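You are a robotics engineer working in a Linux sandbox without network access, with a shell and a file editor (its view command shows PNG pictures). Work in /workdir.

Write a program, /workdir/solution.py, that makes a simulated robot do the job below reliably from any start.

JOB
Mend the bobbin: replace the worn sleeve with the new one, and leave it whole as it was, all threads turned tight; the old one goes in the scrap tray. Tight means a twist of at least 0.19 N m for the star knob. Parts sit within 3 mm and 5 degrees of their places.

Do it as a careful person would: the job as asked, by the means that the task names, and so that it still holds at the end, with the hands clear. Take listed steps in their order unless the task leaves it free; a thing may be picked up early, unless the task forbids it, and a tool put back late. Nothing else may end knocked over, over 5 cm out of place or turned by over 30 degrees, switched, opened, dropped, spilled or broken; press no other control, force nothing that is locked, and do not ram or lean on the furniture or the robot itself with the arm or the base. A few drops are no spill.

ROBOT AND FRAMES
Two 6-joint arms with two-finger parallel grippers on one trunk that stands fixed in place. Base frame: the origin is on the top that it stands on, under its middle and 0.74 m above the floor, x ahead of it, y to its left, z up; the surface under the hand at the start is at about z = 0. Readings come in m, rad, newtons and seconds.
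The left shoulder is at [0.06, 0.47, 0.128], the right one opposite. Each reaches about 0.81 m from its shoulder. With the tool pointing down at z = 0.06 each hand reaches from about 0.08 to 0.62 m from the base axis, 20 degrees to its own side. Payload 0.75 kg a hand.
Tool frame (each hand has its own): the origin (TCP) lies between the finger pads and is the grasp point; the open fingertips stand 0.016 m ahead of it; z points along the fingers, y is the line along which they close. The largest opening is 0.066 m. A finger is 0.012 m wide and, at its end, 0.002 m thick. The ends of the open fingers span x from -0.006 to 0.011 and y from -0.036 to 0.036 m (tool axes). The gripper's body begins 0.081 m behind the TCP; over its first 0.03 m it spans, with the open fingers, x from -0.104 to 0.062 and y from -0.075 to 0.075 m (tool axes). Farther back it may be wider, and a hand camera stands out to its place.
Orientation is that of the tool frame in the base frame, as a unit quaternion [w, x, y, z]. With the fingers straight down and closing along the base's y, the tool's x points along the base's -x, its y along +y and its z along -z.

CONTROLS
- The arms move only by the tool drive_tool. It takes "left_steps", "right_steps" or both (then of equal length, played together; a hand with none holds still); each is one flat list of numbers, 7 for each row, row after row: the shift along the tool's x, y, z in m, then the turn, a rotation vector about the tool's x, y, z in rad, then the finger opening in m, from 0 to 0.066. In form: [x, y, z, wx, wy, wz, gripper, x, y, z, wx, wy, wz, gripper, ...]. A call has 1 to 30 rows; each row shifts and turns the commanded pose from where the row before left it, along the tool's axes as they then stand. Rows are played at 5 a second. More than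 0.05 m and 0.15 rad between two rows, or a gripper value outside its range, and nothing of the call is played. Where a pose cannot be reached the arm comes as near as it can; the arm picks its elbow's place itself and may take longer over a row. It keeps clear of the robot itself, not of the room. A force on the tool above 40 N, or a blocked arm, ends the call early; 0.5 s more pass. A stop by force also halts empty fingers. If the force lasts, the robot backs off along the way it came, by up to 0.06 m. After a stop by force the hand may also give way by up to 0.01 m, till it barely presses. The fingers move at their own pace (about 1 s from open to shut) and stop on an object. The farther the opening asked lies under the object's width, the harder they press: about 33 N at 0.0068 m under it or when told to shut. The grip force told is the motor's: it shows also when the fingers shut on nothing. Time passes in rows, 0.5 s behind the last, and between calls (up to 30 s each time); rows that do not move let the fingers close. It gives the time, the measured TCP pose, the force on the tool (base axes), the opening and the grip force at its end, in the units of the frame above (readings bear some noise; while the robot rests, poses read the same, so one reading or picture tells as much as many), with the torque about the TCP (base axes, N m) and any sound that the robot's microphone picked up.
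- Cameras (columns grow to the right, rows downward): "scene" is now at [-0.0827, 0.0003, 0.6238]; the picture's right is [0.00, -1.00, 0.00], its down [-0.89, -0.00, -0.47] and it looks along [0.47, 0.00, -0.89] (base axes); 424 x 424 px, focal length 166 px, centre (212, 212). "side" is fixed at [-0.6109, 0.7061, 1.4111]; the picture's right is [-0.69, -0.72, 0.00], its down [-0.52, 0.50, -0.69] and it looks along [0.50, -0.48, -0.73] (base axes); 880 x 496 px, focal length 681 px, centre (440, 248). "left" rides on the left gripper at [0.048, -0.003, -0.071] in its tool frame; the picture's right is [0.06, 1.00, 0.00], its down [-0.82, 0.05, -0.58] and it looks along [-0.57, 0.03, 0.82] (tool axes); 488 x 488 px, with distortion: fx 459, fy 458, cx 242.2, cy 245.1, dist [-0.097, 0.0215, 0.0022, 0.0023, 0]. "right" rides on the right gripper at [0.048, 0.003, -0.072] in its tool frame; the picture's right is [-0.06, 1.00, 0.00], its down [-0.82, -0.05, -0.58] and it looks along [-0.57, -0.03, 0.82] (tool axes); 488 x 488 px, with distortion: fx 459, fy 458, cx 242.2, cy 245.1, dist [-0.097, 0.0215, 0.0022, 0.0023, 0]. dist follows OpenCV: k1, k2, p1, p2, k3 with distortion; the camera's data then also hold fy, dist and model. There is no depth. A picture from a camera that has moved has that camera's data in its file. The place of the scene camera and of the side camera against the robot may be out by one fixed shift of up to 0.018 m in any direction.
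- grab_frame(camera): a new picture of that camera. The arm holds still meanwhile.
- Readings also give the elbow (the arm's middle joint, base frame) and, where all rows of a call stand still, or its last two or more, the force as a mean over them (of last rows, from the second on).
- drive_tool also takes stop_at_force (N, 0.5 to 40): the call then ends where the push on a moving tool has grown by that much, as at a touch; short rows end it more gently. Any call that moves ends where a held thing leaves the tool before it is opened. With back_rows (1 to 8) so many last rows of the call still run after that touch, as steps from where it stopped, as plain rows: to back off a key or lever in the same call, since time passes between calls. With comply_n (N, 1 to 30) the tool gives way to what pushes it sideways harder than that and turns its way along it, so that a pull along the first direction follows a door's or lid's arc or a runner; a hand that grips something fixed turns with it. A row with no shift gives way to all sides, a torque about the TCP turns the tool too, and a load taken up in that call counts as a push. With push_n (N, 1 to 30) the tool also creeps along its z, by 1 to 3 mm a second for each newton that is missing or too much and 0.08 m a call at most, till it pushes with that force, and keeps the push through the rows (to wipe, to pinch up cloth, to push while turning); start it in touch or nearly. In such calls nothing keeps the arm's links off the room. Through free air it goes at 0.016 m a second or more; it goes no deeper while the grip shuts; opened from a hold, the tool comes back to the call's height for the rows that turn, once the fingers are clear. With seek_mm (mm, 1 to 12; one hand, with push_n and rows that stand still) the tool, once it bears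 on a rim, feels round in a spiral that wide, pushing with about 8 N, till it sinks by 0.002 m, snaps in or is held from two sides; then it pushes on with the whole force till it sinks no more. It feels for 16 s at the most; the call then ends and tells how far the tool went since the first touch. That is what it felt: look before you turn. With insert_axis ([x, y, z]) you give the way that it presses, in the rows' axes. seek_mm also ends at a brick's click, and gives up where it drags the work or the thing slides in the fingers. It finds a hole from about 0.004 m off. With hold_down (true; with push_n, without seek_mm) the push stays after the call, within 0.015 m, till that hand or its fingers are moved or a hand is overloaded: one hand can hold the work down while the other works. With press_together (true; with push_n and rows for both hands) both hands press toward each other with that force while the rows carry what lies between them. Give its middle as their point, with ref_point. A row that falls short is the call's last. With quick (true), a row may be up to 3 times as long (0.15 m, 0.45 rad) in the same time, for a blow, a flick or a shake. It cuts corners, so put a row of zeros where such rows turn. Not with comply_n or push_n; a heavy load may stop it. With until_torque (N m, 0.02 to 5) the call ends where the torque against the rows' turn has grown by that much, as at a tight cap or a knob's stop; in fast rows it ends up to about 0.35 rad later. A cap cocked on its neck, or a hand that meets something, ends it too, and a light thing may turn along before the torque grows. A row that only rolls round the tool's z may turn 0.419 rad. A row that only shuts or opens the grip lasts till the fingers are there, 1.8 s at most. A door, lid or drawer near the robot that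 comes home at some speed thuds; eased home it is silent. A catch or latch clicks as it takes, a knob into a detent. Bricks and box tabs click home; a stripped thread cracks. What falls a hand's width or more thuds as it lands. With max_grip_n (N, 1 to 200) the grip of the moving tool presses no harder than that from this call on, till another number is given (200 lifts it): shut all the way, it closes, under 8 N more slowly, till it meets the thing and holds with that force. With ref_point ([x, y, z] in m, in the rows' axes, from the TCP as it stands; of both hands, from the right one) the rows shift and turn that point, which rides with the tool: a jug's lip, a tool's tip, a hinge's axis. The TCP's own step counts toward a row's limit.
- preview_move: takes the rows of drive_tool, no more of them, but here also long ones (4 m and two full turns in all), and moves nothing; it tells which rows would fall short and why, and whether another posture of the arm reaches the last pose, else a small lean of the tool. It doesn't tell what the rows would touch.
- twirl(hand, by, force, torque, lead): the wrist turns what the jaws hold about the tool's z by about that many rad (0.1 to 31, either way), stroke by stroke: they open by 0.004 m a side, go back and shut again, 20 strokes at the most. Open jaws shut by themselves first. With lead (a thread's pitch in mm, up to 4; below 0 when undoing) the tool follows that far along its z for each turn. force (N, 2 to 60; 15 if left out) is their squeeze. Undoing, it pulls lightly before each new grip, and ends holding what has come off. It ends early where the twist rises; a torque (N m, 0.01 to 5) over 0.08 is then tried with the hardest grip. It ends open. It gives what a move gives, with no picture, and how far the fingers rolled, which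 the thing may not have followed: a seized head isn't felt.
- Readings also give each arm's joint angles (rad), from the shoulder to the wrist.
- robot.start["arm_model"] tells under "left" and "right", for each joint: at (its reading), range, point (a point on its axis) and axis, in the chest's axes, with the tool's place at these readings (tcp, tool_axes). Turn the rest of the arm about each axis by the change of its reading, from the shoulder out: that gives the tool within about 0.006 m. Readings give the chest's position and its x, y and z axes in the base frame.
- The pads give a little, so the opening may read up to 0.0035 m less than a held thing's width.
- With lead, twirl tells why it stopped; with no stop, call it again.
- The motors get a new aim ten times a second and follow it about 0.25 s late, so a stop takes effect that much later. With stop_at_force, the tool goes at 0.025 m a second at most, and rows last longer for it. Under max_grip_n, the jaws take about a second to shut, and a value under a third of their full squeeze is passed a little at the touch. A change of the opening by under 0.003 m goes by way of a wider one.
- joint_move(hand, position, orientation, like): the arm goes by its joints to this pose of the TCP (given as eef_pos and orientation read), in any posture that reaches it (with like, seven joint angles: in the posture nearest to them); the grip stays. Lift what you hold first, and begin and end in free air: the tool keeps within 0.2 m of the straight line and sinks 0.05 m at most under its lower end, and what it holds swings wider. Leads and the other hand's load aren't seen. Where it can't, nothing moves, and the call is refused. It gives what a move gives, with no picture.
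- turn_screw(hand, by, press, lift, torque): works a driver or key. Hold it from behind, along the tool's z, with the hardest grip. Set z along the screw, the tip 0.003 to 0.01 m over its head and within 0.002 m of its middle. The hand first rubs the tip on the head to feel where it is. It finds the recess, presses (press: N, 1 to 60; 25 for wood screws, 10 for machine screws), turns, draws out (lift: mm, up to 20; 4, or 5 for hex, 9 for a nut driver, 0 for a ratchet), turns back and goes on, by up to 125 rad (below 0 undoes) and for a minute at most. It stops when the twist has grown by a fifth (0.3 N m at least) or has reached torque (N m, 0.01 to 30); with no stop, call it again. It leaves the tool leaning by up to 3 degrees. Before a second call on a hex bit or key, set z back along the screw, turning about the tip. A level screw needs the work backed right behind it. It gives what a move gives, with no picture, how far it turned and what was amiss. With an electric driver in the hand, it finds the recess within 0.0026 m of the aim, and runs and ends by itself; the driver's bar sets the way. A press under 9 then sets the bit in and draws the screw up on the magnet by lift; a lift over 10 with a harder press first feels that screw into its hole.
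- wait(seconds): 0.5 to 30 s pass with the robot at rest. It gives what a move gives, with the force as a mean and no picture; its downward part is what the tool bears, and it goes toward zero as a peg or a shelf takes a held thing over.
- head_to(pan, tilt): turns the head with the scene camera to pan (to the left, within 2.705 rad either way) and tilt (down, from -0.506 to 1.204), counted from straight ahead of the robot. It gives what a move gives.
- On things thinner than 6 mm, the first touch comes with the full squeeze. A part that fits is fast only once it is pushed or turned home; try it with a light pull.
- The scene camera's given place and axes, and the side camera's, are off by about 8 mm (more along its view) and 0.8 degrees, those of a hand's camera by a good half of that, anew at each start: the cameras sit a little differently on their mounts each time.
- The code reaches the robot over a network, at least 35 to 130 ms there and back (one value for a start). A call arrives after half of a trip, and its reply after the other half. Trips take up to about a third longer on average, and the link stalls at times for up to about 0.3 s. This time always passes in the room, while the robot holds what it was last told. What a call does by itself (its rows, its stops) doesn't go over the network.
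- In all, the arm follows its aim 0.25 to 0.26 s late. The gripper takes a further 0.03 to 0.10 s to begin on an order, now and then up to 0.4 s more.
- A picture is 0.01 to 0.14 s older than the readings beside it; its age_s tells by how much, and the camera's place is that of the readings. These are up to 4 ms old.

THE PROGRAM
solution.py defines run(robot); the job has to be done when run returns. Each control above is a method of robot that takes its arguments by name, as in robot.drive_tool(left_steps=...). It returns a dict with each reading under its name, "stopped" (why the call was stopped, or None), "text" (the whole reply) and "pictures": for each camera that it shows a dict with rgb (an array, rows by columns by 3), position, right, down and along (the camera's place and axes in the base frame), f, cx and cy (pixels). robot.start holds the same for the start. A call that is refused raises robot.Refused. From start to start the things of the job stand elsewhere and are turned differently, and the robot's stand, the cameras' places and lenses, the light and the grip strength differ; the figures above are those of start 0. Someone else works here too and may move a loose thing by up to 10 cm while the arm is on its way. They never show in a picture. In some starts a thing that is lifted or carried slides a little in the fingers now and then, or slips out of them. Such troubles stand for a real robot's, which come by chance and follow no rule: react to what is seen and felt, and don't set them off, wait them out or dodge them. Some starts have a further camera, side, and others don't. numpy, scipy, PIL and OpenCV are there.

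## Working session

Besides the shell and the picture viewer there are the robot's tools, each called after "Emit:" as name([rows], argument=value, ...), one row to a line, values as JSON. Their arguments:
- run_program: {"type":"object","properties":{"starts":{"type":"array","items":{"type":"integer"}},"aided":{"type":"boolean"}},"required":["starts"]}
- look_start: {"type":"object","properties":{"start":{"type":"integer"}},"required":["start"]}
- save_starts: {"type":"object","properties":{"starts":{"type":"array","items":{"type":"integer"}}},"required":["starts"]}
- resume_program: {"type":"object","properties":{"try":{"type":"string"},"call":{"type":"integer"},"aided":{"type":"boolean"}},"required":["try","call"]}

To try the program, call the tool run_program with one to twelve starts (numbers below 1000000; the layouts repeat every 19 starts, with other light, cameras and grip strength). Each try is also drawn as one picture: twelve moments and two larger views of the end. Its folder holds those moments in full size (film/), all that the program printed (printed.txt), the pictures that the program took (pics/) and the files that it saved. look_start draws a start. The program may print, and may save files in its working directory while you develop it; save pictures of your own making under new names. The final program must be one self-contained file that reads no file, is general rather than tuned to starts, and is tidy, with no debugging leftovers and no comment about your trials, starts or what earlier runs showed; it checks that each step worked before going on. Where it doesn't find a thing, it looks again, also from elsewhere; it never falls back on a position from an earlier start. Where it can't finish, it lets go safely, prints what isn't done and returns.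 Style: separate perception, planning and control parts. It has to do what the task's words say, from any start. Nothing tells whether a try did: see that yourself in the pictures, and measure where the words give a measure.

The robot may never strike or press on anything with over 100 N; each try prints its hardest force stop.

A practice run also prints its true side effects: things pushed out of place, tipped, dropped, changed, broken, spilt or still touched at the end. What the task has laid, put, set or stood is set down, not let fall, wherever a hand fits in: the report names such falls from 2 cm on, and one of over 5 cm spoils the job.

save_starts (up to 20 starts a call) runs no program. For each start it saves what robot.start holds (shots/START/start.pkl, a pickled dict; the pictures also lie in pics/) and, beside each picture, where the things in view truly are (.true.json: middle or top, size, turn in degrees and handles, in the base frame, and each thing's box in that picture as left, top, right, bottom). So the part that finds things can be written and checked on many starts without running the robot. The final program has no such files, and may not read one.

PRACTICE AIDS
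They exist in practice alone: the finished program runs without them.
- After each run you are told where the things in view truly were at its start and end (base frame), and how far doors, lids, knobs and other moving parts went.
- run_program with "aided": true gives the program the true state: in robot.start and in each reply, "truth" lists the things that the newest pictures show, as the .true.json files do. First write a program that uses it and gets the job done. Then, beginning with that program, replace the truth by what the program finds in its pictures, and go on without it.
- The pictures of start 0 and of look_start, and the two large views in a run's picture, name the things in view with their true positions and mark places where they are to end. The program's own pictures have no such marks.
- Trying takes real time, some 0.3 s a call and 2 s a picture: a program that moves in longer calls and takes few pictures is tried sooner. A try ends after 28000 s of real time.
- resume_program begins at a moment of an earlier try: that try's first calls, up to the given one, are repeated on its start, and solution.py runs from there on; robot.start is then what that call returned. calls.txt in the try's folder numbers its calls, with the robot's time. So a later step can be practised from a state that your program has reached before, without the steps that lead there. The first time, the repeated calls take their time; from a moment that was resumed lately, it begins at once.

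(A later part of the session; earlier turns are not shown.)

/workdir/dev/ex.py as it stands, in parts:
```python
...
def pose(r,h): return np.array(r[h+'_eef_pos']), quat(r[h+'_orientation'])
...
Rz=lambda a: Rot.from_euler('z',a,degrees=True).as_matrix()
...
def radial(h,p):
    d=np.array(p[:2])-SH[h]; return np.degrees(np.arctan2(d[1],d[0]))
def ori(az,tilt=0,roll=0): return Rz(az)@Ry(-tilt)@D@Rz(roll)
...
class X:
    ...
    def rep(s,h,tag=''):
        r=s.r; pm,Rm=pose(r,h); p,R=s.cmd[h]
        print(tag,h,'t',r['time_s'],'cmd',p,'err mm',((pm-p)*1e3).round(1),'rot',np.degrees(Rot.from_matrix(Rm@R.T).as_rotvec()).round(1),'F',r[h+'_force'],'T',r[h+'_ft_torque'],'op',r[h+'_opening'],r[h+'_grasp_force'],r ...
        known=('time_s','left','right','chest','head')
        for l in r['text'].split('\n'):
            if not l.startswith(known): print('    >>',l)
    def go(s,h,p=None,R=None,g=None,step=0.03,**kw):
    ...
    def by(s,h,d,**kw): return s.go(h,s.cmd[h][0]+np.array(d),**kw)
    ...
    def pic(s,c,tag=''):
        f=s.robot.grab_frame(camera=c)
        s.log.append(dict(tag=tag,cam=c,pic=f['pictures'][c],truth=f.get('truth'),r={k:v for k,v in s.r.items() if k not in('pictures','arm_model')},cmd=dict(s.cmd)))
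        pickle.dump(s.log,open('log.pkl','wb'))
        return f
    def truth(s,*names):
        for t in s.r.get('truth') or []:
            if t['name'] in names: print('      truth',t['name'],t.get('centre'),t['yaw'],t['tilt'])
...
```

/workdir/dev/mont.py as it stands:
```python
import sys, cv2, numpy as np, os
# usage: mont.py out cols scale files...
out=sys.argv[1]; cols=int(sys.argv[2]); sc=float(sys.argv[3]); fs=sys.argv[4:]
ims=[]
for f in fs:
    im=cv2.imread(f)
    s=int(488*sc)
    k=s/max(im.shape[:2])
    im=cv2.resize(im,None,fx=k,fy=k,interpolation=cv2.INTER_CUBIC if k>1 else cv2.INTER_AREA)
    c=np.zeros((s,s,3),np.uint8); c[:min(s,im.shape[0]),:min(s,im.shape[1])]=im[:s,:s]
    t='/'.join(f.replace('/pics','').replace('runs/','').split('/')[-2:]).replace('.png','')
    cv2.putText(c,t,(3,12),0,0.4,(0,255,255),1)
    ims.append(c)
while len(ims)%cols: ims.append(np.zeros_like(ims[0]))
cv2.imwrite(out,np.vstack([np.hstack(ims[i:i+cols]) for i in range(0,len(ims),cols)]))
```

Emit:
run_program(starts=[0], aided=true)

```text
start 0: the program ran to its end; ended at 123 s after 73 calls; force stops 0; side effects: none; picture: runs/004_start0/film.png
truly, at the start (base frame, m): new sleeve middle [0.248, -0.271, 0.044], turned -35.0 degrees; star knob middle [0.215, -0.03, 0.135], turned -90.0 degrees; worn sleeve middle [0.215, -0.03, 0.074], turned -90.0 degrees; drum scrap top [0.215, 0.2, 0.004], turned -87.0 degrees; bobbin stand middle [0.215, -0.03, 0.067], turned -90.0 degrees; scrap tray middle [0.215, 0.2, 0.018], turned -87.0 degrees; leaflet middle [0.548, -0.406, 0.133], turned -87.0 degrees
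truly, at the end (base frame, m): new sleeve middle [0.248, -0.271, 0.044], turned -35.0 degrees; star knob middle [0.214, -0.031, 0.144], turned -118.0 degrees; worn sleeve middle [0.214, -0.031, 0.074], turned -90.0 degrees; drum scrap top [0.215, 0.2, 0.004], turned -87.0 degrees; bobbin stand middle [0.214, -0.031, 0.067], turned -90.0 degrees; scrap tray middle [0.215, 0.2, 0.018], turned -87.0 degrees
0.  -0.3] F [0.4, 6.9, -0.4] T [-0.22, -0.02, -0.05] op 0.0373 22.7 None
      j7 -1.902
      truth star knob [0.214, -0.031, 0.143] 2.0 0
      truth bobbin stand [0.214, -0.031, 0.067] -90.0 0
 right t 103.4 cmd [ 0.216 -0.033  0.167] err mm [-2.   0.9 -7.8] rot [-0.8  0.2 -0.1] F [-3.4, -6.9, -16.3] T [0.48, -0.12, -0.05] op 0.0373 22.2 None
      truth star knob [0.214, -0.033, 0.144] 2.0 1
      truth bobbin stand [0.214, -0.032, 0.068] -90.0 1
 right t 105.1 cmd [ 0.216 -0.033  0.159] err mm [-2.2  2.7 -0.7] rot [-0.5  0.   0. ] F [2.7, 11.6, 1.0] T [-0.64, 0.1, -0.01] op 0.0377 22.7 None
      truth star knob [0.214, -0.031, 0.143] 2.0 0
      truth bobbin stand [0.214, -0.031, 0.067] -90.0 0
 right t 106.3 cmd [ 0.216 -0.033  0.159] err mm [-0.2  1.6 -0.7] rot [-0.6  0.  -0.1] F [1.4, 3.5, -1.0] T [0.24, -0.06, -0.04] op 0.0654 0.1 None
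roll right t 109.7 cmd [ 0.216 -0.033  0.159] err mm [-0.1  1.1 -0.9] rot [-0.7 -0.   0.3] F [3.4, 8.9, 2.5] T [-0.18, 0.06, 0.0] op 0.0654 0.0 None
      j7 2.274
      truth star knob [0.214, -0.031, 0.143] 2.0 0
      truth bobbin stand [0.214, -0.031, 0.067] -90.0 0
 right t 111.5 cmd [ 0.216 -0.033  0.159] err mm [ 1.   1.3 -0.9] rot [-0.5 -0.1  0.1] F [4.6, 10.9, 4.1] T [-0.36, 0.15, 0.0] op 0.0376 22.5 None
roll right t 114.9 cmd [ 0.216 -0.033  0.16 ] err mm [-2.1  2.8 -1.3] rot [-0.3  0.  -0.3] F [-0.1, 1.6, -0.3] T [-0.13, -0.06, -0.05] op 0.0376 22.7 None
      j7 -1.901
      truth star knob [0.214, -0.031, 0.144] -118.0 0
      truth bobbin stand [0.214, -0.031, 0.067] -90.0 0
 right t 116.6 cmd [ 0.216 -0.033  0.168] err mm [-2.1  0.5 -7.4] rot [-0.9  0.2 -0.1] F [-3.5, -7.0, -17.3] T [0.5, -0.15, -0.02] op 0.0378 22.4 None
      truth star knob [0.214, -0.034, 0.145] -118.0 1
      truth bobbin stand [0.214, -0.032, 0.068] -90.0 1
 right t 118.3 cmd [ 0.216 -0.033  0.16 ] err mm [-2.3  2.7 -0.3] rot [-0.5  0.   0. ] F [2.9, 10.7, 2.0] T [-0.68, 0.06, -0.05] op 0.0378 22.3 None
      truth star knob [0.214, -0.031, 0.144] -118.0 0
      truth bobbin stand [0.214, -0.031, 0.067] -90.0 0
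 right t 119.5 cmd [ 0.216 -0.033  0.16 ] err mm [ 0.   1.4 -1.2] rot [-0.6  0.  -0.1] F [2.8, 8.1, 1.9] T [-0.21, 0.14, 0.02] op 0.0653 0.1 None
roll right t 122.9 cmd [ 0.216 -0.033  0.16 ] err mm [-0.2  0.9 -1.2] rot [-0.7 -0.   0.3] F [-0.1, 1.0, -1.4] T [0.2, -0.08, -0.02] op 0.0653 0.0 None
      j7 2.272
      truth star knob [0.214, -0.031, 0.144] -118.0 0
      truth bobbin stand [0.214, -0.031, 0.067] -90.0 0
```

```bash
cd /workdir; cat > solution.py <<'EOF'
import sys; sys.path.insert(0,'/workdir/dev')
from ex import *
def run(robot):
    x=X(robot)
    h='right'
    x.cmd[h]=(np.array([0.216,-0.033,0.160]),ori(60,0,120))
    x.cmd['left']=(np.array([0.215,0.08,0.14]),ori(-90,40))
    def roll(a,dz,g,**kw):
        n=int(np.ceil(abs(a)/0.3))
        x.r=robot.drive_tool(right_steps=[0,0,dz/n,0,0,a/n,g]*n,**kw)
        p,R=x.cmd[h]; x.cmd[h]=(p+R[:,2]*dz,R@Rz(np.degrees(a)))
        x.rep(h,'roll'); print('      j7',x.r['right_joint angles'][6]); x.truth('star knob','bobbin stand')
    kz=lambda :[t for t in x.r['truth'] if t['name']=='star knob'][0]['centre'][2]
    A=np.radians(240)
    for i in range(9):
        x.go(h,g=0.0,max_grip_n=25)
        roll(-A,-0.001,0.0)
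        z0=kz()
        x.by(h,[0,0,0.008],step=0.002); x.truth('star knob','bobbin stand')
        x.pic('left')
        if kz()>z0+0.0025: break
        x.by(h,[0,0,-0.008],step=0.002)
        x.go(h,g=0.066)
        roll(A,0,0.066)
    x.by(h,[0,0,0.03],step=0.005); x.truth('star knob','bobbin stand')
    x.pic('left'); x.pic('right')
    x.go(h,R=ori(60))
    x.pic('left'); x.pic('right')
    x.go(h,[0.33,-0.16,0.2])
    x.pic('left')
    x.go(h,[0.33,-0.16,0.06])
    x.go(h,[0.33,-0.16,0.025],step=0.003,stop_at_force=6); x.truth('star knob')
    x.pic('right')
    x.go(h,g=0.066); x.truth('star knob')
    x.by(h,[0,0,0.06]); x.pic('right')
    x.by(h,[0,0,0.15]); x.pic('right')
    x.go(h,[0.2,-0.06,0.2],ori(70)); x.pic('right')
    x.go(h,[0.215,-0.13,0.17],ori(90,30)); x.pic('right')
EOF
```

```text
(no output)
```

Emit:
resume_program(try="004_start0", call=73, aided=true)

```text
start 0: the program ran to its end; ended at 151 s after 24 calls; force stops 0; side effects: none; picture: runs/005_start0/film.png
truly, at the start (base frame, m): new sleeve middle [0.248, -0.271, 0.044], turned -35.0 degrees; star knob middle [0.215, -0.03, 0.135], turned -90.0 degrees; worn sleeve middle [0.215, -0.03, 0.074], turned -90.0 degrees; drum scrap top [0.215, 0.2, 0.004], turned -87.0 degrees; bobbin stand middle [0.215, -0.03, 0.067], turned -90.0 degrees; scrap tray middle [0.215, 0.2, 0.018], turned -87.0 degrees; leaflet middle [0.548, -0.406, 0.133], turned -87.0 degrees
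truly, at the end (base frame, m): new sleeve middle [0.248, -0.271, 0.044], turned -35.0 degrees; star knob middle [0.105, -0.155, 0.016], turned -83.0 degrees; worn sleeve middle [0.215, -0.031, 0.074], turned -90.0 degrees; drum scrap top [0.215, 0.2, 0.004], turned -87.0 degrees; bobbin stand middle [0.215, -0.031, 0.067], turned -90.0 degrees; scrap tray middle [0.215, 0.2, 0.018], turned -87.0 degrees; leaflet middle [0.548, -0.406, 0.133], turned -87.0 degrees
rot [ -0.3   1.5 -84.1] F [-2.8, -5.4, -4.1] T [0.25, -0.01, -0.02] op 0.0375 22.6 None
    >> stops so far: 1
      truth star knob [0.22, -0.034, 0.153] 38.0 8
      truth bobbin stand [0.215, -0.031, 0.067] -90.0 0
 right t 130.2 cmd [ 0.216 -0.033  0.199] err mm [ 6.9  1.3 -1.8] rot [ -0.1   1.5 -84.1] F [-3.1, -6.5, -5.6] T [0.22, -0.01, 0.02] op 0.0375 22.4 None
    >> stops so far: 1
      truth star knob [0.221, -0.034, 0.183] 38.0 8
      truth bobbin stand [0.215, -0.031, 0.067] -90.0 0
 right t 134.5 cmd [ 0.216 -0.033  0.199] err mm [ 7.9  1.2 -0.2] rot [  0.    1.5 -84.1] F [0.2, 1.9, -0.3] T [-0.19, 0.08, 0.01] op 0.0375 22.8 None
    >> stops so far: 1
 right t 136.5 cmd [ 0.33 -0.16  0.2 ] err mm [-219.8    2.8   -0.1] rot [ -0.1   1.4 -84.2] F [1.4, 7.2, 1.8] T [-0.2, 0.15, 0.03] op 0.0375 22.7 None
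    >> stops so far: 1
 right t 138.2 cmd [ 0.33 -0.16  0.06] err mm [-221.4    6.3    6.7] rot [  0.8   1.8 -84.4] F [0.7, -0.2, 3.1] T [-0.18, 0.01, 0.01] op 0.0375 22.0 None
    >> stops so far: 1
 right t 141.4 cmd [ 0.33  -0.16   0.025] err mm [-221.5    6.6    9.4] rot [  0.8   1.6 -84.4] F [-0.1, -1.9, -2.2] T [0.2, -0.09, 0.0] op 0.0375 22.5 stopped in row 12 (right hand): the force on the tool changed by as much as was asked; the commanded pose now lies on the row's line, as far along as the tool got
    >> stops so far: 1
    >> stopped in row 12 (right hand): the force on the tool changed by as much as was asked; the commanded pose now lies on the row's line, as far along as the tool got
      truth star knob [0.105, -0.155, 0.016] -83.0 1
 right t 142.7 cmd [ 0.1085 -0.1534  0.0344] err mm [-0.2 -0.4  0. ] rot [-0.1  0.   0. ] F [0.8, 3.1, 0.1] T [-0.07, -0.05, 0.06] op 0.0655 0.0 None
    >> stops so far: 1
      truth star knob [0.105, -0.155, 0.016] -83.0 0
 right t 143.7 cmd [ 0.1085 -0.1534  0.0944] err mm [-1.6 -2.5 -6. ] rot [-0.8  0.3  0. ] F [-0.4, 0.0, -5.4] T [0.19, -0.02, 0.02] op 0.0655 0.3 None
    >> stops so far: 1
 right t 145.6 cmd [ 0.1085 -0.1534  0.2444] err mm [-1.1 -0.6 -5.6] rot [-0.9  0.2  0. ] F [-0.1, -0.1, -3.8] T [0.23, 0.04, 0.01] op 0.0655 0.1 None
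    >> stops so far: 1
 right t 149.1 cmd [ 0.2  -0.06  0.2 ] err mm [-3.2 -1.8 -0.6] rot [-0.   0.3  0. ] F [-3.0, -7.7, -3.5] T [0.07, 0.08, 0.02] op 0.0655 0.1 None
    >> stops so far: 1
 right t 150.9 cmd [ 0.215 -0.13   0.17 ] err mm [-0.6  0.4 -2.9] rot [-0.7  0.5  0.3] F [5.6, 5.6, 1.3] T [-0.17, 0.02, 0.09] op 0.0655 0.0 None
    >> stops so far: 1
```

```bash
cd /workdir; head -22 runs/005_start0/printed.txt | cut -c1-420; python3 dev/mont.py pics/m.png 4 0.9 $(ls runs/005_start0/pics/*.png | grep -v 000_)
```

```text
 right t 123.6 cmd [ 0.216 -0.033  0.16 ] err mm [ 0.8  1.  -1.2] rot [-0.7 -0.3  0.1] F [0.9, 4.7, 0.0] T [-0.2, 0.1, -0.01] op 0.0377 22.9 None
roll right t 126.5 cmd [ 0.216 -0.033  0.161] err mm [6.  3.  3.6] rot [  0.3   2.  -83.2] F [-0.3, 3.5, 1.1] T [-0.04, 0.05, -0.04] op 0.0377 22.6 stopped in row 12 (right hand): the arm was blocked (hand on the other arm); the commanded pose is now the measured one
    >> stops so far: 1
    >> stopped in row 12 (right hand): the arm was blocked (hand on the other arm); the commanded pose is now the measured one
      j7 -0.485
      truth star knob [0.22, -0.032, 0.15] 39.0 8
      truth bobbin stand [0.215, -0.031, 0.067] -90.0 0
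 right t 128.3 cmd [ 0.216 -0.033  0.169] err mm [ 6.3  1.  -1.4] rot [ -0.3   1.5 -84.1] F [-2.8, -5.4, -4.1] T [0.25, -0.01, -0.02] op 0.0375 22.6 None
    >> stops so far: 1
      truth star knob [0.22, -0.034, 0.153] 38.0 8
      truth bobbin stand [0.215, -0.031, 0.067] -90.0 0
 right t 130.2 cmd [ 0.216 -0.033  0.199] err mm [ 6.9  1.3 -1.8] rot [ -0.1   1.5 -84.1] F [-3.1, -6.5, -5.6] T [0.22, -0.01, 0.02] op 0.0375 22.4 None
    >> stops so far: 1
      truth star knob [0.221, -0.034, 0.183] 38.0 8
      truth bobbin stand [0.215, -0.031, 0.067] -90.0 0
 right t 134.5 cmd [ 0.216 -0.033  0.199] err mm [ 7.9  1.2 -0.2] rot [  0.    1.5 -84.1] F [0.2, 1.9, -0.3] T [-0.19, 0.08, 0.01] op 0.0375 22.8 None
    >> stops so far: 1
 right t 136.5 cmd [ 0.33 -0.16  0.2 ] err mm [-219.8    2.8   -0.1] rot [ -0.1   1.4 -84.2] F [1.4, 7.2, 1.8] T [-0.2, 0.15, 0.03] op 0.0375 22.7 None
    >> stops so far: 1
 right t 138.2 cmd [ 0.33 -0.16  0.06] err mm [-221.4    6.3    6.7] rot [  0.8   1.8 -84.4] F [0.7, -0.2, 3.1] T [-0.18, 0.01, 0.01] op 0.0375 22.0 None
    >> stops so far: 1
 right t 141.4 cmd [ 0.33  -0.16   0.025] err mm [-221.5    6.6    9.4] rot [  0.8   1.6 -84.4] F [-0.1, -1.9, -2.2] T [0.2, -0.09, 0.0] op 0.0375 22.5 stopped in row 12 (right hand): the force on the tool changed by as much as was asked; the commanded pose now lies on the row's line, as far along as the tool got
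```

View /workdir/pics/m.png

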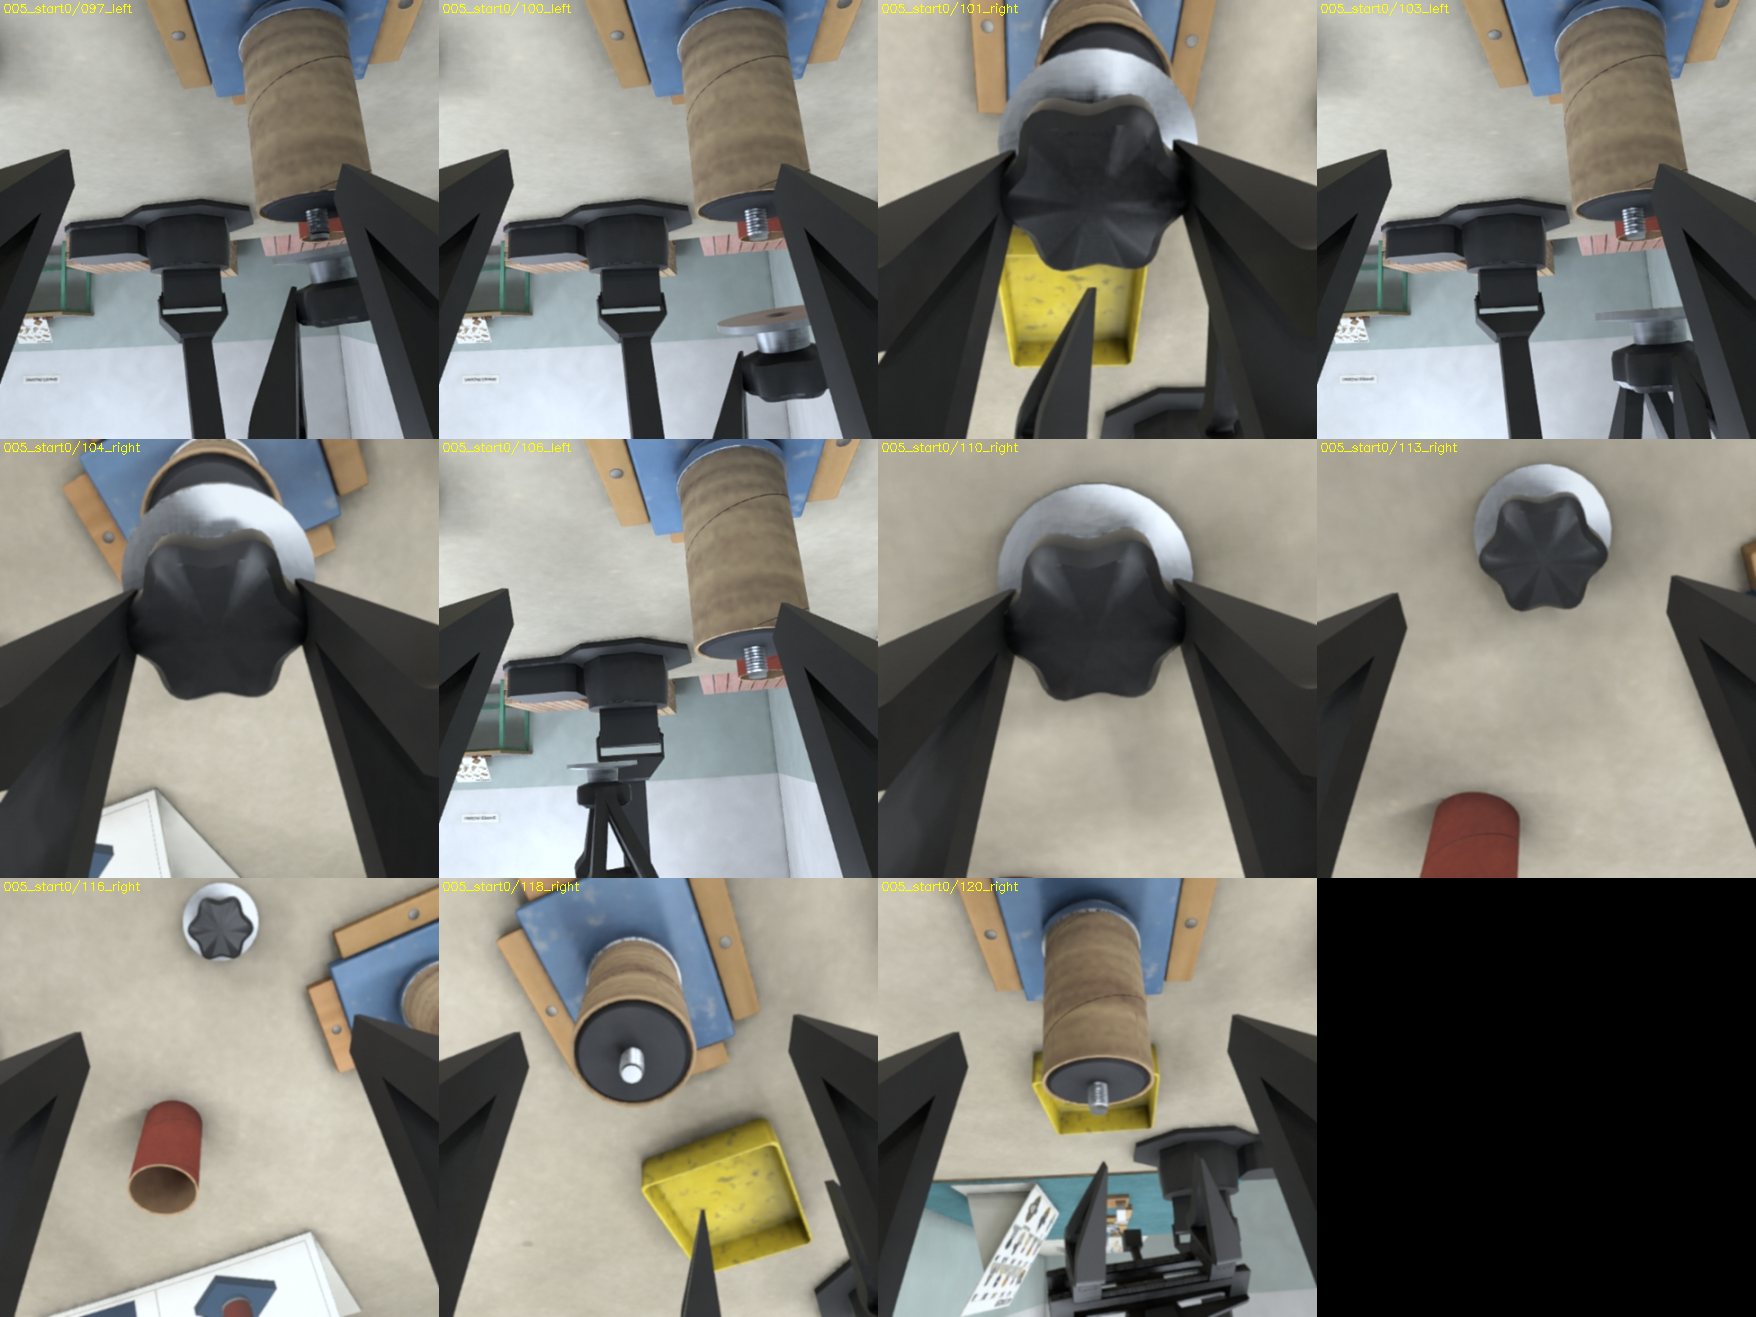

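```bash
cd /workdir; cat > dev/vis.py <<'EOF'
import numpy as np, cv2, json
from scipy.spatial.transform import Rotation as Rot
np.set_printoptions(precision=4,suppress=True,linewidth=170)
G=dict(plate_x=0.05,plate_y=0.065,plate_z=0.014,collar_r=0.0295,collar_z0=0.026,collar_z=0.030,
       drum_r=0.025,drum_z=0.117,cap_r=0.023,cap_z=0.119,stud_r=0.004,stud_z=0.133,
       sleeve_r=0.0275,bore_r=0.0255,sleeve_h=0.088,
       flange_r=0.027,flange_h=0.003,star_r=0.020,star_a=0.002,star_b=0.0,star_z0=0.015,star_z1=0.029,star_z2=0.032,star_k=0.85,knob_z=0.119)
BLUE,DARK,RED,TAN,ANY,YELLOW,LIGHT=range(7)
CONTRAST=np.array([[1,0,-1],[.5,.5,.5],[-1.4,1,0.4],[-1,0,1],[0,0,0],[-.5,-.5,1],[-.5,-.5,-.5]],np.float32)
UP=np.array([0,0,1.])
def frame(R=np.eye(3),t=(0,0,0)):
    T=np.eye(4);T[:3,:3]=R;T[:3,3]=t;return T
def inv(T): return frame(T[:3,:3].T,-T[:3,:3].T@T[:3,3])
def apply(T,P): return P@T[:3,:3].T+T[:3,3]
def rot(v): return cv2.Rodrigues(np.asarray(v,float))[0]
def rotvec(R): return Rot.from_matrix(R).as_rotvec()
def twist(x): return frame(rot(x[3:6]),x[:3])
def unit(v): return v/np.maximum(np.linalg.norm(v,axis=-1,keepdims=True),1e-12)
def load(f):
    d=json.load(open(f.replace('.png','.json'))); d['rgb']=cv2.imread(f)[:,:,::-1].copy(); return d
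class View:
    def __init__(s,pic):
        s.f=np.array([pic['f'],pic.get('fy',pic['f'])],float); s.c=np.array([pic['cx'],pic['cy']],float)
        K=np.array([[s.f[0],0,s.c[0]],[0,s.f[1],s.c[1]],[0,0,1]])
        rgb=np.asarray(pic['rgb']).astype(np.float32)
        s.size=np.array(rgb.shape[1::-1])
        if 'dist' in pic:
            mx,my=cv2.initUndistortRectifyMap(K,np.array(pic['dist'],float),None,K,tuple(s.size),cv2.CV_32FC1)
            rgb=cv2.remap(rgb,mx,my,cv2.INTER_CUBIC,borderMode=cv2.BORDER_REPLICATE)
        s.raw=rgb
        lum=rgb.mean(2); m=np.median(rgb[lum>np.percentile(lum,55)],0)
        s.rgb=cv2.GaussianBlur(rgb/m.astype(np.float32),(0,0),0.7)
        U,_,Vt=np.linalg.svd(np.stack([pic['right'],pic['down'],pic['along']],1))
        s.pose=frame(U@Vt,pic['position'])
        s.hidden=np.zeros(rgb.shape[:2],np.uint8)
    def project(s,P): return P[...,:2]/np.maximum(P[...,2:],1e-3)*s.f+s.c
    def usable(s,p):
        q=np.round(p).astype(int); ok=((q>=2)&(q<s.size-2)).all(-1)
        q=np.clip(q,0,s.size-1)
        return ok&(s.hidden[q[...,1],q[...,0]]==0)
class Shape:
    """Edge samples and occluding solids, in the camera's frame."""
    def __init__(s): s.e=[]; s.solids=[]; s.T=np.eye(4); s.eye=np.zeros(3); s.names=[]
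    def at(s,T): s.T=T; s.eye=inv(T)[:3,3]; return s
    def add(s,name,P,tan,out,kind,on=True):
        n=len(P); R=s.T[:3,:3]
        s.names.append(name)
        s.e.append((apply(s.T,P),np.broadcast_to(tan,P.shape)@R.T,np.broadcast_to(out,P.shape)@R.T,np.broadcast_to(kind,n),np.broadcast_to(on,n),np.full(n,len(s.names)-1)))
    def corner(s,name,P,tan,n1,n2,kind,crease=None):
        v=s.eye-P; a=(v*n1).sum(1)>0; b=(v*n2).sum(1)>0
        s.add(name,P,tan,n1+n2,np.where(a&b,-1 if crease is None else crease,-1 if kind is None else kind),a|b)
    def ring(s,name,r,z,up,kind,crease=None,n=48,inner=False):
        a=np.arange(n)*2*np.pi/n; rad=np.stack([np.cos(a),np.sin(a),0*a],1)
        s.corner(name,rad*r+UP*z,np.cross(UP,rad),-rad if inner else rad,UP*up,kind,crease)
    def sides(s,name,r,z0,z1,kind,n=16):
        d=np.hypot(*s.eye[:2]); a0=np.arctan2(s.eye[1],s.eye[0]); da=np.arccos(min(1,r/d))
        z=z0+(z1-z0)*(np.arange(n)+.5)/n
        for a in (a0-da,a0+da):
            rad=np.array([np.cos(a),np.sin(a),0]); s.add(name,rad*r+z[:,None]*UP,UP,rad,kind,d>r*1.05)
    def solid(s,r,z0,z1,x=0,y=0): s.solids.append((s.T@frame(t=(x,y,0)),r,z0,z1))
    def arrays(s): return [np.concatenate(c) for c in zip(*s.e)]
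    def blocked(s,P):
        hit=np.zeros(len(P),bool)
        for T,r,z0,z1 in s.solids:
            Ti=inv(T); o=Ti[:3,3]; d=apply(Ti,P)-o
            dz=np.where(abs(d[:,2])<1e-9,1e-9,d[:,2]); ta,tb=(z0-o[2])/dz,(z1-o[2])/dz
            lo=np.maximum(np.minimum(ta,tb),0); hi=np.minimum(np.maximum(ta,tb),1)
            t=np.clip(-(d[:,:2]@o[:2])/np.maximum((d[:,:2]**2).sum(1),1e-12),lo,hi)
            hit|=(lo<hi)&(np.linalg.norm(o[:2]+t[:,None]*d[:,:2],axis=1)<r)
        return hit
def draw_stand(s,T,g=G,bare=False,top=True):
    s.at(T); hx,hy=g['plate_x'],g['plate_y']
    for nx,ny,n in ((1,0,30),(-1,0,30),(0,1,24),(0,-1,24)):
        out=np.array([nx,ny,0.]); tan=np.cross(UP,out); u=((np.arange(n)+.5)/n*2-1)[:,None]*.97
        P=(out+tan*u)*[hx,hy,0]+UP*g['plate_z']
        s.corner('plate',P,tan,out,UP,BLUE)
    s.ring('collar',g['collar_r'],g['collar_z'],1,ANY,ANY,40); s.solid(g['collar_r']-3e-4,g['collar_z0'],g['collar_z'])
    s.solid(g['drum_r']-3e-4,g['collar_z'],g['drum_z'])
    if bare:
        s.sides('drum',g['drum_r'],g['collar_z'],g['drum_z'],DARK,24)
        s.ring('drum foot',g['drum_r'],g['collar_z']+1e-5,-1,DARK,None,32)
        s.ring('drum top',g['cap_r'],g['cap_z'],1,DARK,None,40)
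    if top:
        s.sides('stud',g['stud_r'],g['cap_z'],g['stud_z']-.001,ANY,5); s.solid(g['stud_r']-3e-4,g['cap_z'],g['stud_z'])
def draw_sleeve(s,T,kind,g=G,top=True,filled=False):
    s.at(T); r,h=g['sleeve_r'],g['sleeve_h']
    s.sides('sleeve',r,0,h,kind,22); s.solid(r-3e-4,0,h-2e-4)
    s.ring('sleeve foot',r,0,-1,kind,None,48)
    if top:
        s.ring('sleeve top',r,h,1,TAN,RED if kind==RED else None,48)
        s.ring('bore',g['bore_r'],h,1,LIGHT,LIGHT,48,inner=True)
def draw_knob(s,T,g=G):
    s.at(T); n=72; a=np.arange(n)*2*np.pi/n
    s.ring('flange',g['flange_r'],g['flange_h'],1,ANY,None,60); s.ring('flange foot',g['flange_r'],0,-1,ANY,None,60)
    s.solid(g['flange_r']-3e-4,0,g['flange_h'])
    r=g['star_r']+g['star_a']*np.cos(6*a)+g['star_b']*np.cos(12*a); dr=-6*g['star_a']*np.sin(6*a)-12*g['star_b']*np.sin(12*a)
    rad=np.stack([np.cos(a),np.sin(a),0*a],1); tan=unit(np.cross(UP,rad)*r[:,None]+rad*dr[:,None]); out=np.cross(tan,UP)
    P=rad*r[:,None]; slope=unit(out*(g['star_z2']-g['star_z1'])+UP*g['star_r']*(1-g['star_k']))
    s.corner('star foot',P+UP*g['star_z0'],tan,out,-UP,DARK)
    s.corner('star',P+UP*g['star_z1'],tan,out,slope,DARK)
    s.corner('star top',P*g['star_k']+UP*g['star_z2'],tan,slope,UP,DARK)
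    s.solid(g['star_r']-g['star_a']-3e-4,g['star_z0'],g['star_z1'])
    for k in range(6):
        c=g['star_r']+g['star_a']-.0063
        s.solid(.006,g['star_z0'],g['star_z1'],c*np.cos(k*np.pi/3),c*np.sin(k*np.pi/3))
def linearise(view,model,x,basis):
    sh=model(x); P,tan,out,kind,on,group=sh.arrays()
    p=view.project(P); t=unit(view.project(P+tan*1e-4)-p); n=np.stack([t[:,1],-t[:,0]],1)
    n*=np.where(((view.project(P+out*1e-4)-p)*n).sum(1)<0,-1,1)[:,None]
    ok=on&(kind>=0)&(P[:,2]>.02)&view.usable(p)
    ok[ok]=~sh.blocked((P+out*2e-4)[ok])
    J=np.stack([((view.project(model(x+b*1e-3).arrays()[0][ok])-p[ok])*n[ok]).sum(1)*1e3 for b in basis.T],1) if basis is not None else None
    return p[ok],n[ok],kind[ok],np.array(sh.names)[group[ok]],J
def edge_peaks(view,p,n,kind,reach):
    """For each search line, the sub-pixel place and strength of the edges that suit its kind."""
    s=np.arange(-reach-2,reach+3); q=(p[:,None]+n[:,None]*s[None,:,None]).astype(np.float32)
    t=np.stack([n[:,1],-n[:,0]],1)[:,None].astype(np.float32)
    prof=sum(cv2.remap(view.rgb,q+t*k,None,cv2.INTER_LINEAR,borderMode=cv2.BORDER_REPLICATE) for k in (-1,0,1))/3
    d=(prof[:,2:]-prof[:,:-2])/2
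    resp=np.where((kind==ANY)[:,None],np.linalg.norm(d,axis=2)*.7,np.einsum('nlc,nc->nl',d,CONTRAST[kind]))
    a,b,c=resp[:,:-2],resp[:,1:-1],resp[:,2:]
    level=prof[:,2:-2].mean(2)+.25
    peak=(b>a)&(b>=c)&(b>.008)&view.usable(q[:,2:-2])
    pos=s[2:-2]+np.where(peak,.5*(a-c)/np.minimum(a-2*b+c,-1e-9),0)
    k=(b/level)**2
    return pos,np.where(peak,k/(k+.035**2),0)
def pull_table(pos,strength,sigma):
    """For each line and each predicted place on it: the score there and the edge that draws it."""
    L=pos.shape[1]; top=np.argsort(-strength,1)[:,:6]
    ps=np.take_along_axis(pos,top,1); st=np.take_along_axis(strength,top,1)
    grid=np.arange(2*L-1)/2-L//2
    w=st[:,None]*np.exp(-.5*((grid[None,:,None]-ps[:,None])/sigma)**2)
    best=w.argmax(2)
    return w.max(2),np.take_along_axis(ps,best,1)
def climb(J,pos,strength,u,u0,sigmas,noise=1.5):
    N,L=pos.shape; rows=np.arange(N); JJ=(J[:,:,None]*J[:,None]).reshape(N,-1); K=J.shape[1]
    for sigma in sigmas:
        score,target=pull_table(pos,strength,sigma); var=(noise*sigma)**2*4
        for it in range(4):
            i=np.round((u@J.T+L//2)*2).astype(int); inside=(i>=0)&(i<2*L-1); i=np.clip(i,0,2*L-2)
            w=score[rows,i]*inside
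            H=(w@JJ).reshape(-1,K,K)/var+np.eye(K)
            u=np.linalg.solve(H,((w*target[rows,i])@J/var-u0)[...,None])[...,0]
    return u,w,H,target[rows,i]
class Fit: pass
def fit(view,model,basis,x0=None,starts=150,maxreach=70):
    """Fits model(x) to the picture's edges; x = x0 + basis @ u, u has a unit normal prior."""
    K=basis.shape[1]; x0=np.zeros(len(basis)) if x0 is None else x0
    rng=np.random.default_rng(0); u=np.zeros(K); spread=1.
    for stage in range(5):
        p,n,kind,names,J=linearise(view,model,x0+basis@u,basis)
        if len(p)<25: return None
        wide=np.percentile(np.linalg.norm(J,axis=1),80)*spread
        reach=int(np.clip(2.2*wide,6,maxreach)) if stage<2 else 6
        pos,strength=edge_peaks(view,p,n,kind,reach)
        if stage<2:
            cand=rng.normal(size=(starts,K))*spread; cand[0]=0
            s0=max(reach/8,1.5); sig=[s0,(s0*1.5)**.5,1.5] if stage else [s0,max(s0/2,1.5)]
            spread=min(spread,8/wide)
        else: cand=np.zeros((1,K)); sig=[1.5,1.] if stage<4 else [.8]
        du,w,H,tg=climb(J,pos,strength,cand,u,sig)
        b=np.argmax(w.sum(1)-1.0*((u+du)**2).sum(1)); u=u+du[b]
    f=Fit(); f.x=x0+basis@u; f.u=u; f.w=w[b]; f.p=p; f.n=n; f.names=names; f.res=tg[b]-J@du[b]; f.J=J
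    f.cov=basis@np.linalg.inv(H[b])@basis.T; f.support=f.w.mean(); f.count=f.w.sum()
    f.rms=np.sqrt((f.w*f.res**2).sum()/max(f.w.sum(),1e-9))
    return f
def doubt(T_cam,shift,turn,*extra,about=(0,0,0)):
    """Basis for a body's pose error: shifts, and turns about a point of the camera's frame."""
    c=apply(inv(T_cam),np.array(about,float)); B=np.zeros((6+len(extra),6+len(extra)))
    B[:3,:3]=np.eye(3)*shift
    for i,e in enumerate(np.eye(3)): B[:3,3+i]=np.cross(c,e)*turn; B[3:6,3+i]=e*turn
    for i,e in enumerate(extra): B[6+i,6+i]=e
    return B
def overlay(view,f,scale=2,text=''):
    im=cv2.resize(np.clip(view.raw,0,255).astype(np.uint8)[:,:,::-1],None,fx=scale,fy=scale,interpolation=cv2.INTER_CUBIC).copy()
    if f is not None:
        for p,w in zip(f.p,f.w):
            cv2.circle(im,tuple(int(v) for v in np.round(((p+.5)*scale-.5)*8)),int(8*max(1,scale/2)),(0,255,0) if w>.3 else (0,0,255),-1,cv2.LINE_AA,3)
    cv2.putText(im,text,(3,14),0,.45,(0,255,255),1)
    return im
def montage(ims,cols,out='pics/m.png'):
    ims=list(ims)
    while len(ims)%cols: ims.append(np.zeros_like(ims[0]))
    cv2.imwrite(out,np.vstack([np.hstack(ims[i:i+cols]) for i in range(0,len(ims),cols)]))
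def finger_mask(view):
    dark=(view.rgb.mean(2)<.4).astype(np.uint8)
    poly=np.zeros_like(dark); cv2.fillPoly(poly,[np.array([[0,150],[110,150],[125,215],[45,487],[0,487]]),np.array([[487,135],[385,135],[365,215],[440,487],[487,487]])],1)
    view.hidden=cv2.dilate(dark&poly,np.ones((7,7),np.uint8))
EOF
cat > dev/t1.py <<'EOF'
import sys,time; sys.path.insert(0,'dev')
from vis import *
ims=[]
for f,knob in [('002_start0/pics/013_right',1),('002_start0/pics/017_right',1),('002_start0/pics/020_right',1),('002_start0/pics/027_left',1),('005_start0/pics/118_right',0),('005_start0/pics/120_right',0)]:
    v=View(load('runs/'+f+'.png')); finger_mask(v)
    T0=inv(v.pose)@frame(t=(0.215,-0.03,0))
    def model(x):
        s=Shape(); T=T0@twist(x)
        draw_stand(s,T,top=not knob); draw_sleeve(s,T@frame(t=(0,0,G['collar_z'])),TAN,top=not knob)
        if knob: draw_knob(s,T@frame(rot([0,0,x[6]]),(0,0,G['knob_z'])))
        return s
    t=time.time()
    r=fit(v,model,doubt(T0,0.005,0.04,0.1,about=(0,-0.01,0.08)))
    C=frame(t=(0.215,-0.03,0))@inv(T0@twist(r.x))
    print(f,'sup %.2f n %d rms %.2f'%(r.support,len(r.w),r.rms),'cam err',(C[:3,3]-v.pose[:3,3])*1e3,np.degrees(rotvec(C[:3,:3]@v.pose[:3,:3].T)),np.degrees(r.x[6]),time.time()-t)
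    ims.append(overlay(v,r,1.3,f))
montage(ims,3)
EOF
python3 dev/t1.py
```

```text
002_start0/pics/013_right sup 0.65 n 182 rms 0.41 cam err [ 3.048  -3.6935  2.0958] [0.7223 1.6816 2.8991] -0.24128567501540193 0.15700244903564453
002_start0/pics/017_right sup 0.69 n 202 rms 0.42 cam err [ 1.0493 -4.2206  3.3602] [0.7929 1.8707 1.5395] -0.7565268735790763 0.07887578010559082
002_start0/pics/020_right sup 0.68 n 203 rms 0.43 cam err [ 1.0866 -4.298   3.2364] [0.7941 1.872  1.4176] -0.6634372901654432 0.0750727653503418
002_start0/pics/027_left sup 0.59 n 241 rms 0.36 cam err [3.2648 7.7215 0.5643] [-0.4492  0.6821  0.5704] -0.9030243038870459 0.07869601249694824
005_start0/pics/118_right sup 0.70 n 201 rms 0.41 cam err [ 1.6335 -3.0076  3.3683] [0.7061 2.0609 1.5458] 0.0 0.06200385093688965
005_start0/pics/120_right sup 0.51 n 197 rms 0.48 cam err [ 2.1995 -3.2684  1.5734] [1.1179 0.1538 0.713 ] 0.0 0.06347250938415527
```

View /workdir/pics/m.png

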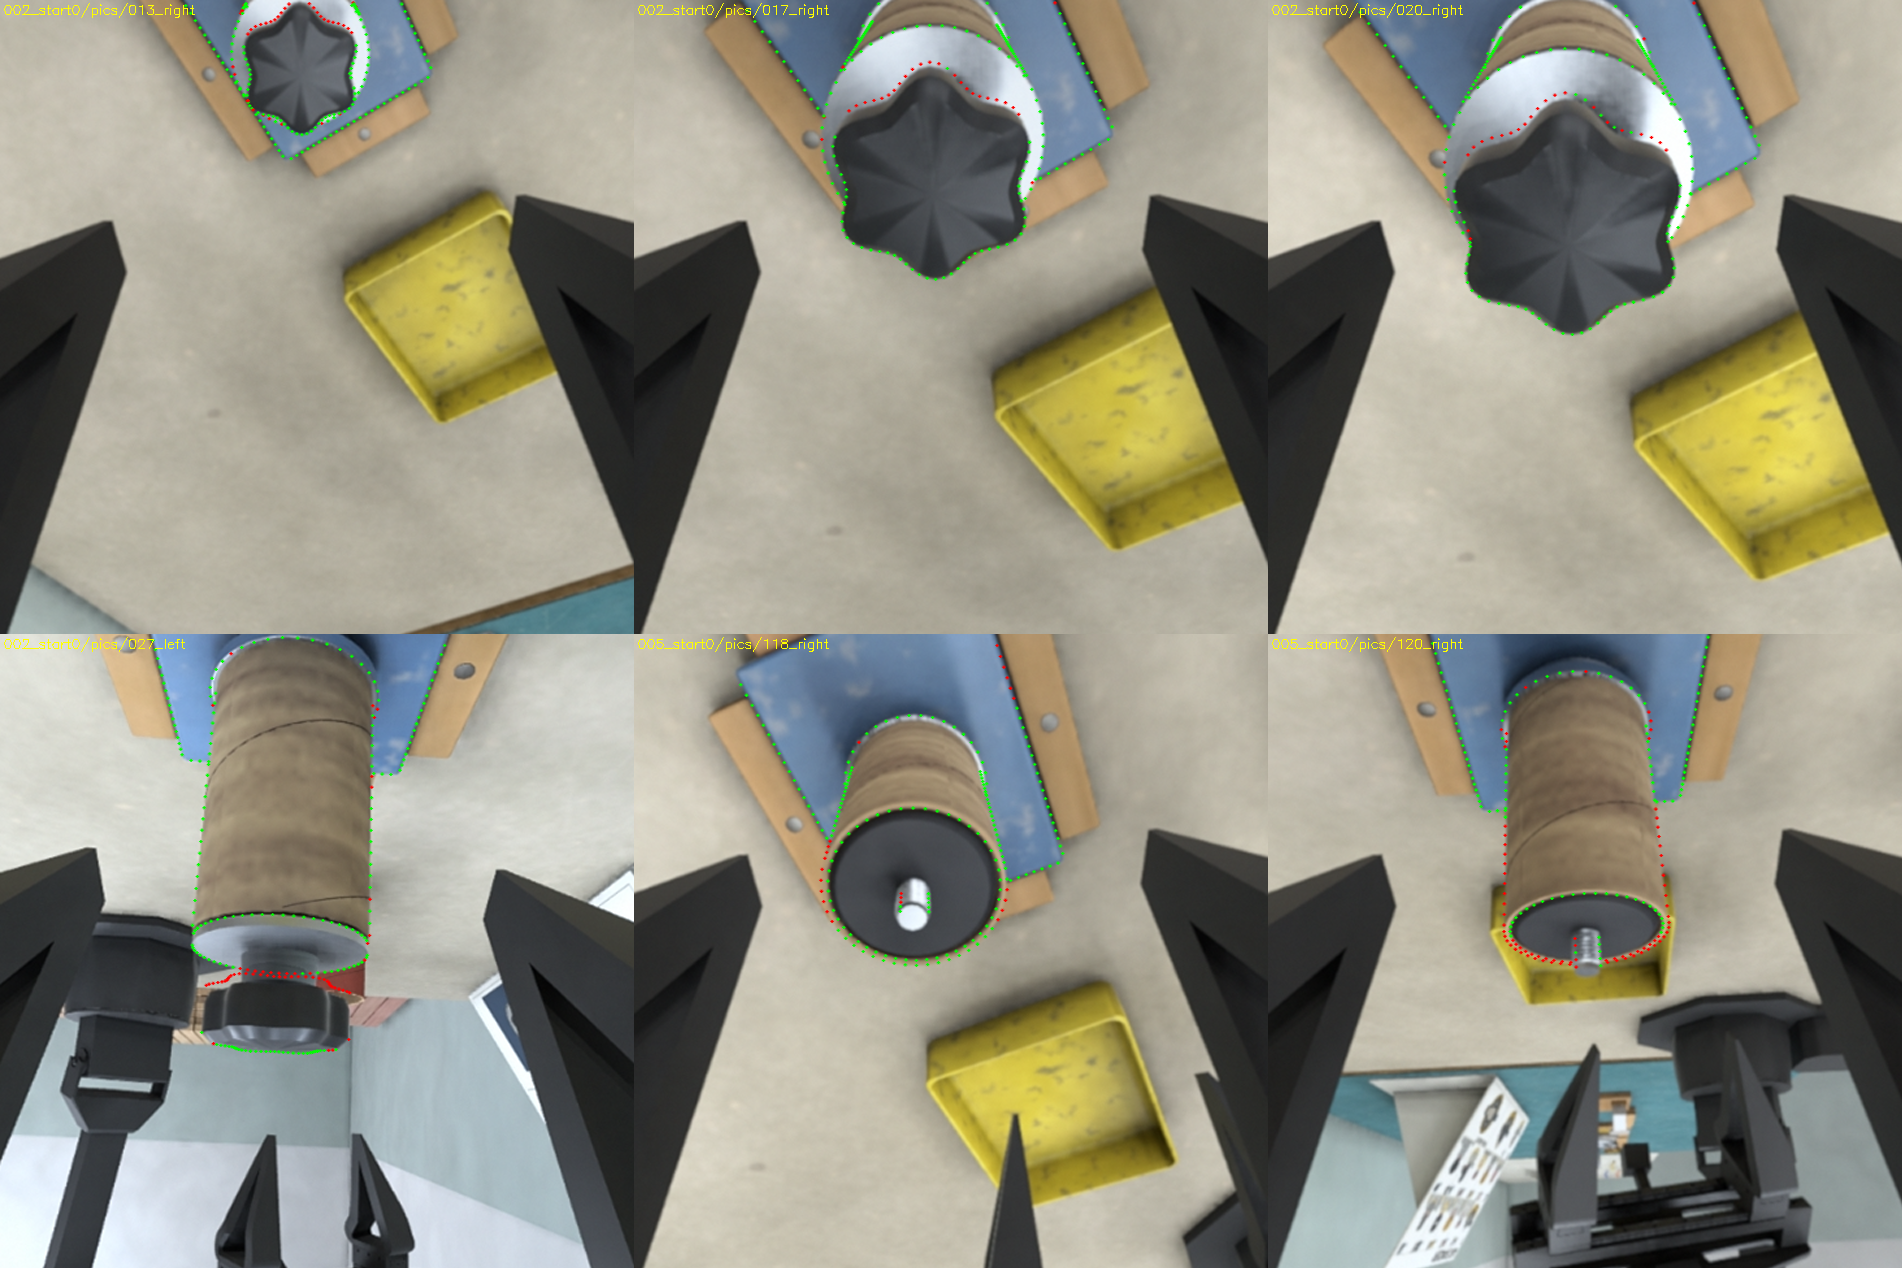

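```bash
cd /workdir; cat > dev/kin.py <<'EOF'
from vis import *
JI=[0,1,3,4,5,6]
class Kin:
    def __init__(s,start,h):
        m=start['arm_model'][h]; C=frame(np.array(start['chest axes']).T,start['chest position'])
        s.at=np.array(m['at'])[JI]; s.lim=np.array(m['range'])[JI]
        s.pt=apply(C,np.array(m['point'])[JI]); s.ax=unit(np.array(m['axis'])[JI]@C[:3,:3].T)
        U,_,Vt=np.linalg.svd(np.array(m['tool_axes']).T)
        s.tool=C@frame(U@Vt,m['tcp'])
    def chain(s,q):
        T=np.eye(4); pts=[];axs=[]
        for p,a,d in zip(s.pt,s.ax,q-s.at):
            pts.append(apply(T,p)); axs.append(T[:3,:3]@a)
            R=rot(a*d); T=T@frame(R,p-R@p)
        return T@s.tool,np.array(pts),np.array(axs)
    def fk(s,q): return s.chain(q)[0]
    def jac(s,q):
        T,p,a=s.chain(q); return T,np.vstack([np.cross(a,T[:3,3]-p).T,a.T])
    def ik(s,T,q):
        q=np.array(q,float)
        for i in range(40):
            F,J=s.jac(q); e=np.r_[T[:3,3]-F[:3,3],rotvec(T[:3,:3]@F[:3,:3].T)]
            if np.abs(e).max()<2e-4: return q
            d=np.linalg.solve(J.T@J+1e-5*np.eye(6),J.T@e); q=np.clip(q+d*min(1,.4/np.abs(d).max()),s.lim[:,0],s.lim[:,1])
        return None
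EOF
cat > solution.py <<'EOF'
import sys; sys.path.insert(0,'/workdir/dev')
from ex import *
from kin import Kin, JI, frame
def run(robot):
    x=X(robot)
    pickle.dump({k:v for k,v in robot.start.items()},open('start.pkl','wb'))
    S=np.array([t for t in robot.start['truth'] if t['name']=='worn sleeve'][0]['centre'])
    rng=np.random.default_rng(int(S[0]*1000+abs(S[1])*100))
    for h,o,sg in (('right','left',-1),('left','right',1)):
        K=Kin(robot.start,h)
        x.go(o,[0.24,-sg*0.42,0.33],ori(0))
        x.go(h,[0.22,sg*0.22,0.3],ori(-sg*50))
        q=np.array(x.r[h+'_joint angles'])[JI]
        n=0
        for k in range(3000):
            az=radial(h,S)+rng.uniform(-45,45); tilt=rng.choice([0,0,rng.uniform(-20,45)]); roll=rng.choice([0,rng.uniform(-160,160)])
            R=ori(az,tilt,roll)
            look=R@np.array([-0.57,0,0.82]); d=rng.uniform(0.17,0.26)
            cam=S+[0,0,rng.uniform(-0.02,0.02)]-look*d+R[:,1]*rng.uniform(-0.02,0.02)
            p=cam-R@np.array([0.048,0,-0.071])
            if p[2]<0.13 or (p[2]<0.19 and np.hypot(*(p-S)[:2])<0.085) or p[0]>0.3 or p[0]<0.14: continue
            if (p-R[:,2]*0.12)[0]<0.14 or (p-R[:,2]*0.2)[0]>0.3: continue
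            qq=q; ok=True
            p0,R0=x.cmd[h]; a=p0.copy(); a[2]=max(a[2],0.2); b=p.copy(); b[2]=max(b[2],0.2)
            rv=Rot.from_matrix(R0.T@R).as_rotvec()
            for s in np.linspace(0,1,10):
                qq=K.ik(frame(R0@Rot.from_rotvec(rv*s).as_matrix(),a+(b-a)*s),qq)
                if qq is None or qq[2]<0.4 or abs(qq[3])>1.3 or qq[4]<0.3 or abs(qq[5])>2.9: ok=False;break
            if not ok: continue
            qq=K.ik(frame(R,p),qq)
            if qq is None: continue
            q=qq
            if a[2]>p0[2]: x.go(h,a)
            x.go(h,b,R)
            if b[2]>p[2]: x.go(h,p)
            if n%3==0: x.go(h,g=rng.uniform(0.01,0.066))
            else: x.go(h,g=0.066)
            x.pic(h); print(x.r[h+'_joint angles'],q)
            n+=1
            if n>=24: break
        x.by(h,[0,0,0.04],g=0.066)
        x.go(h,[0.22,sg*0.22,0.3],ori(-sg*50))
EOF
```

```text
(no output)
```

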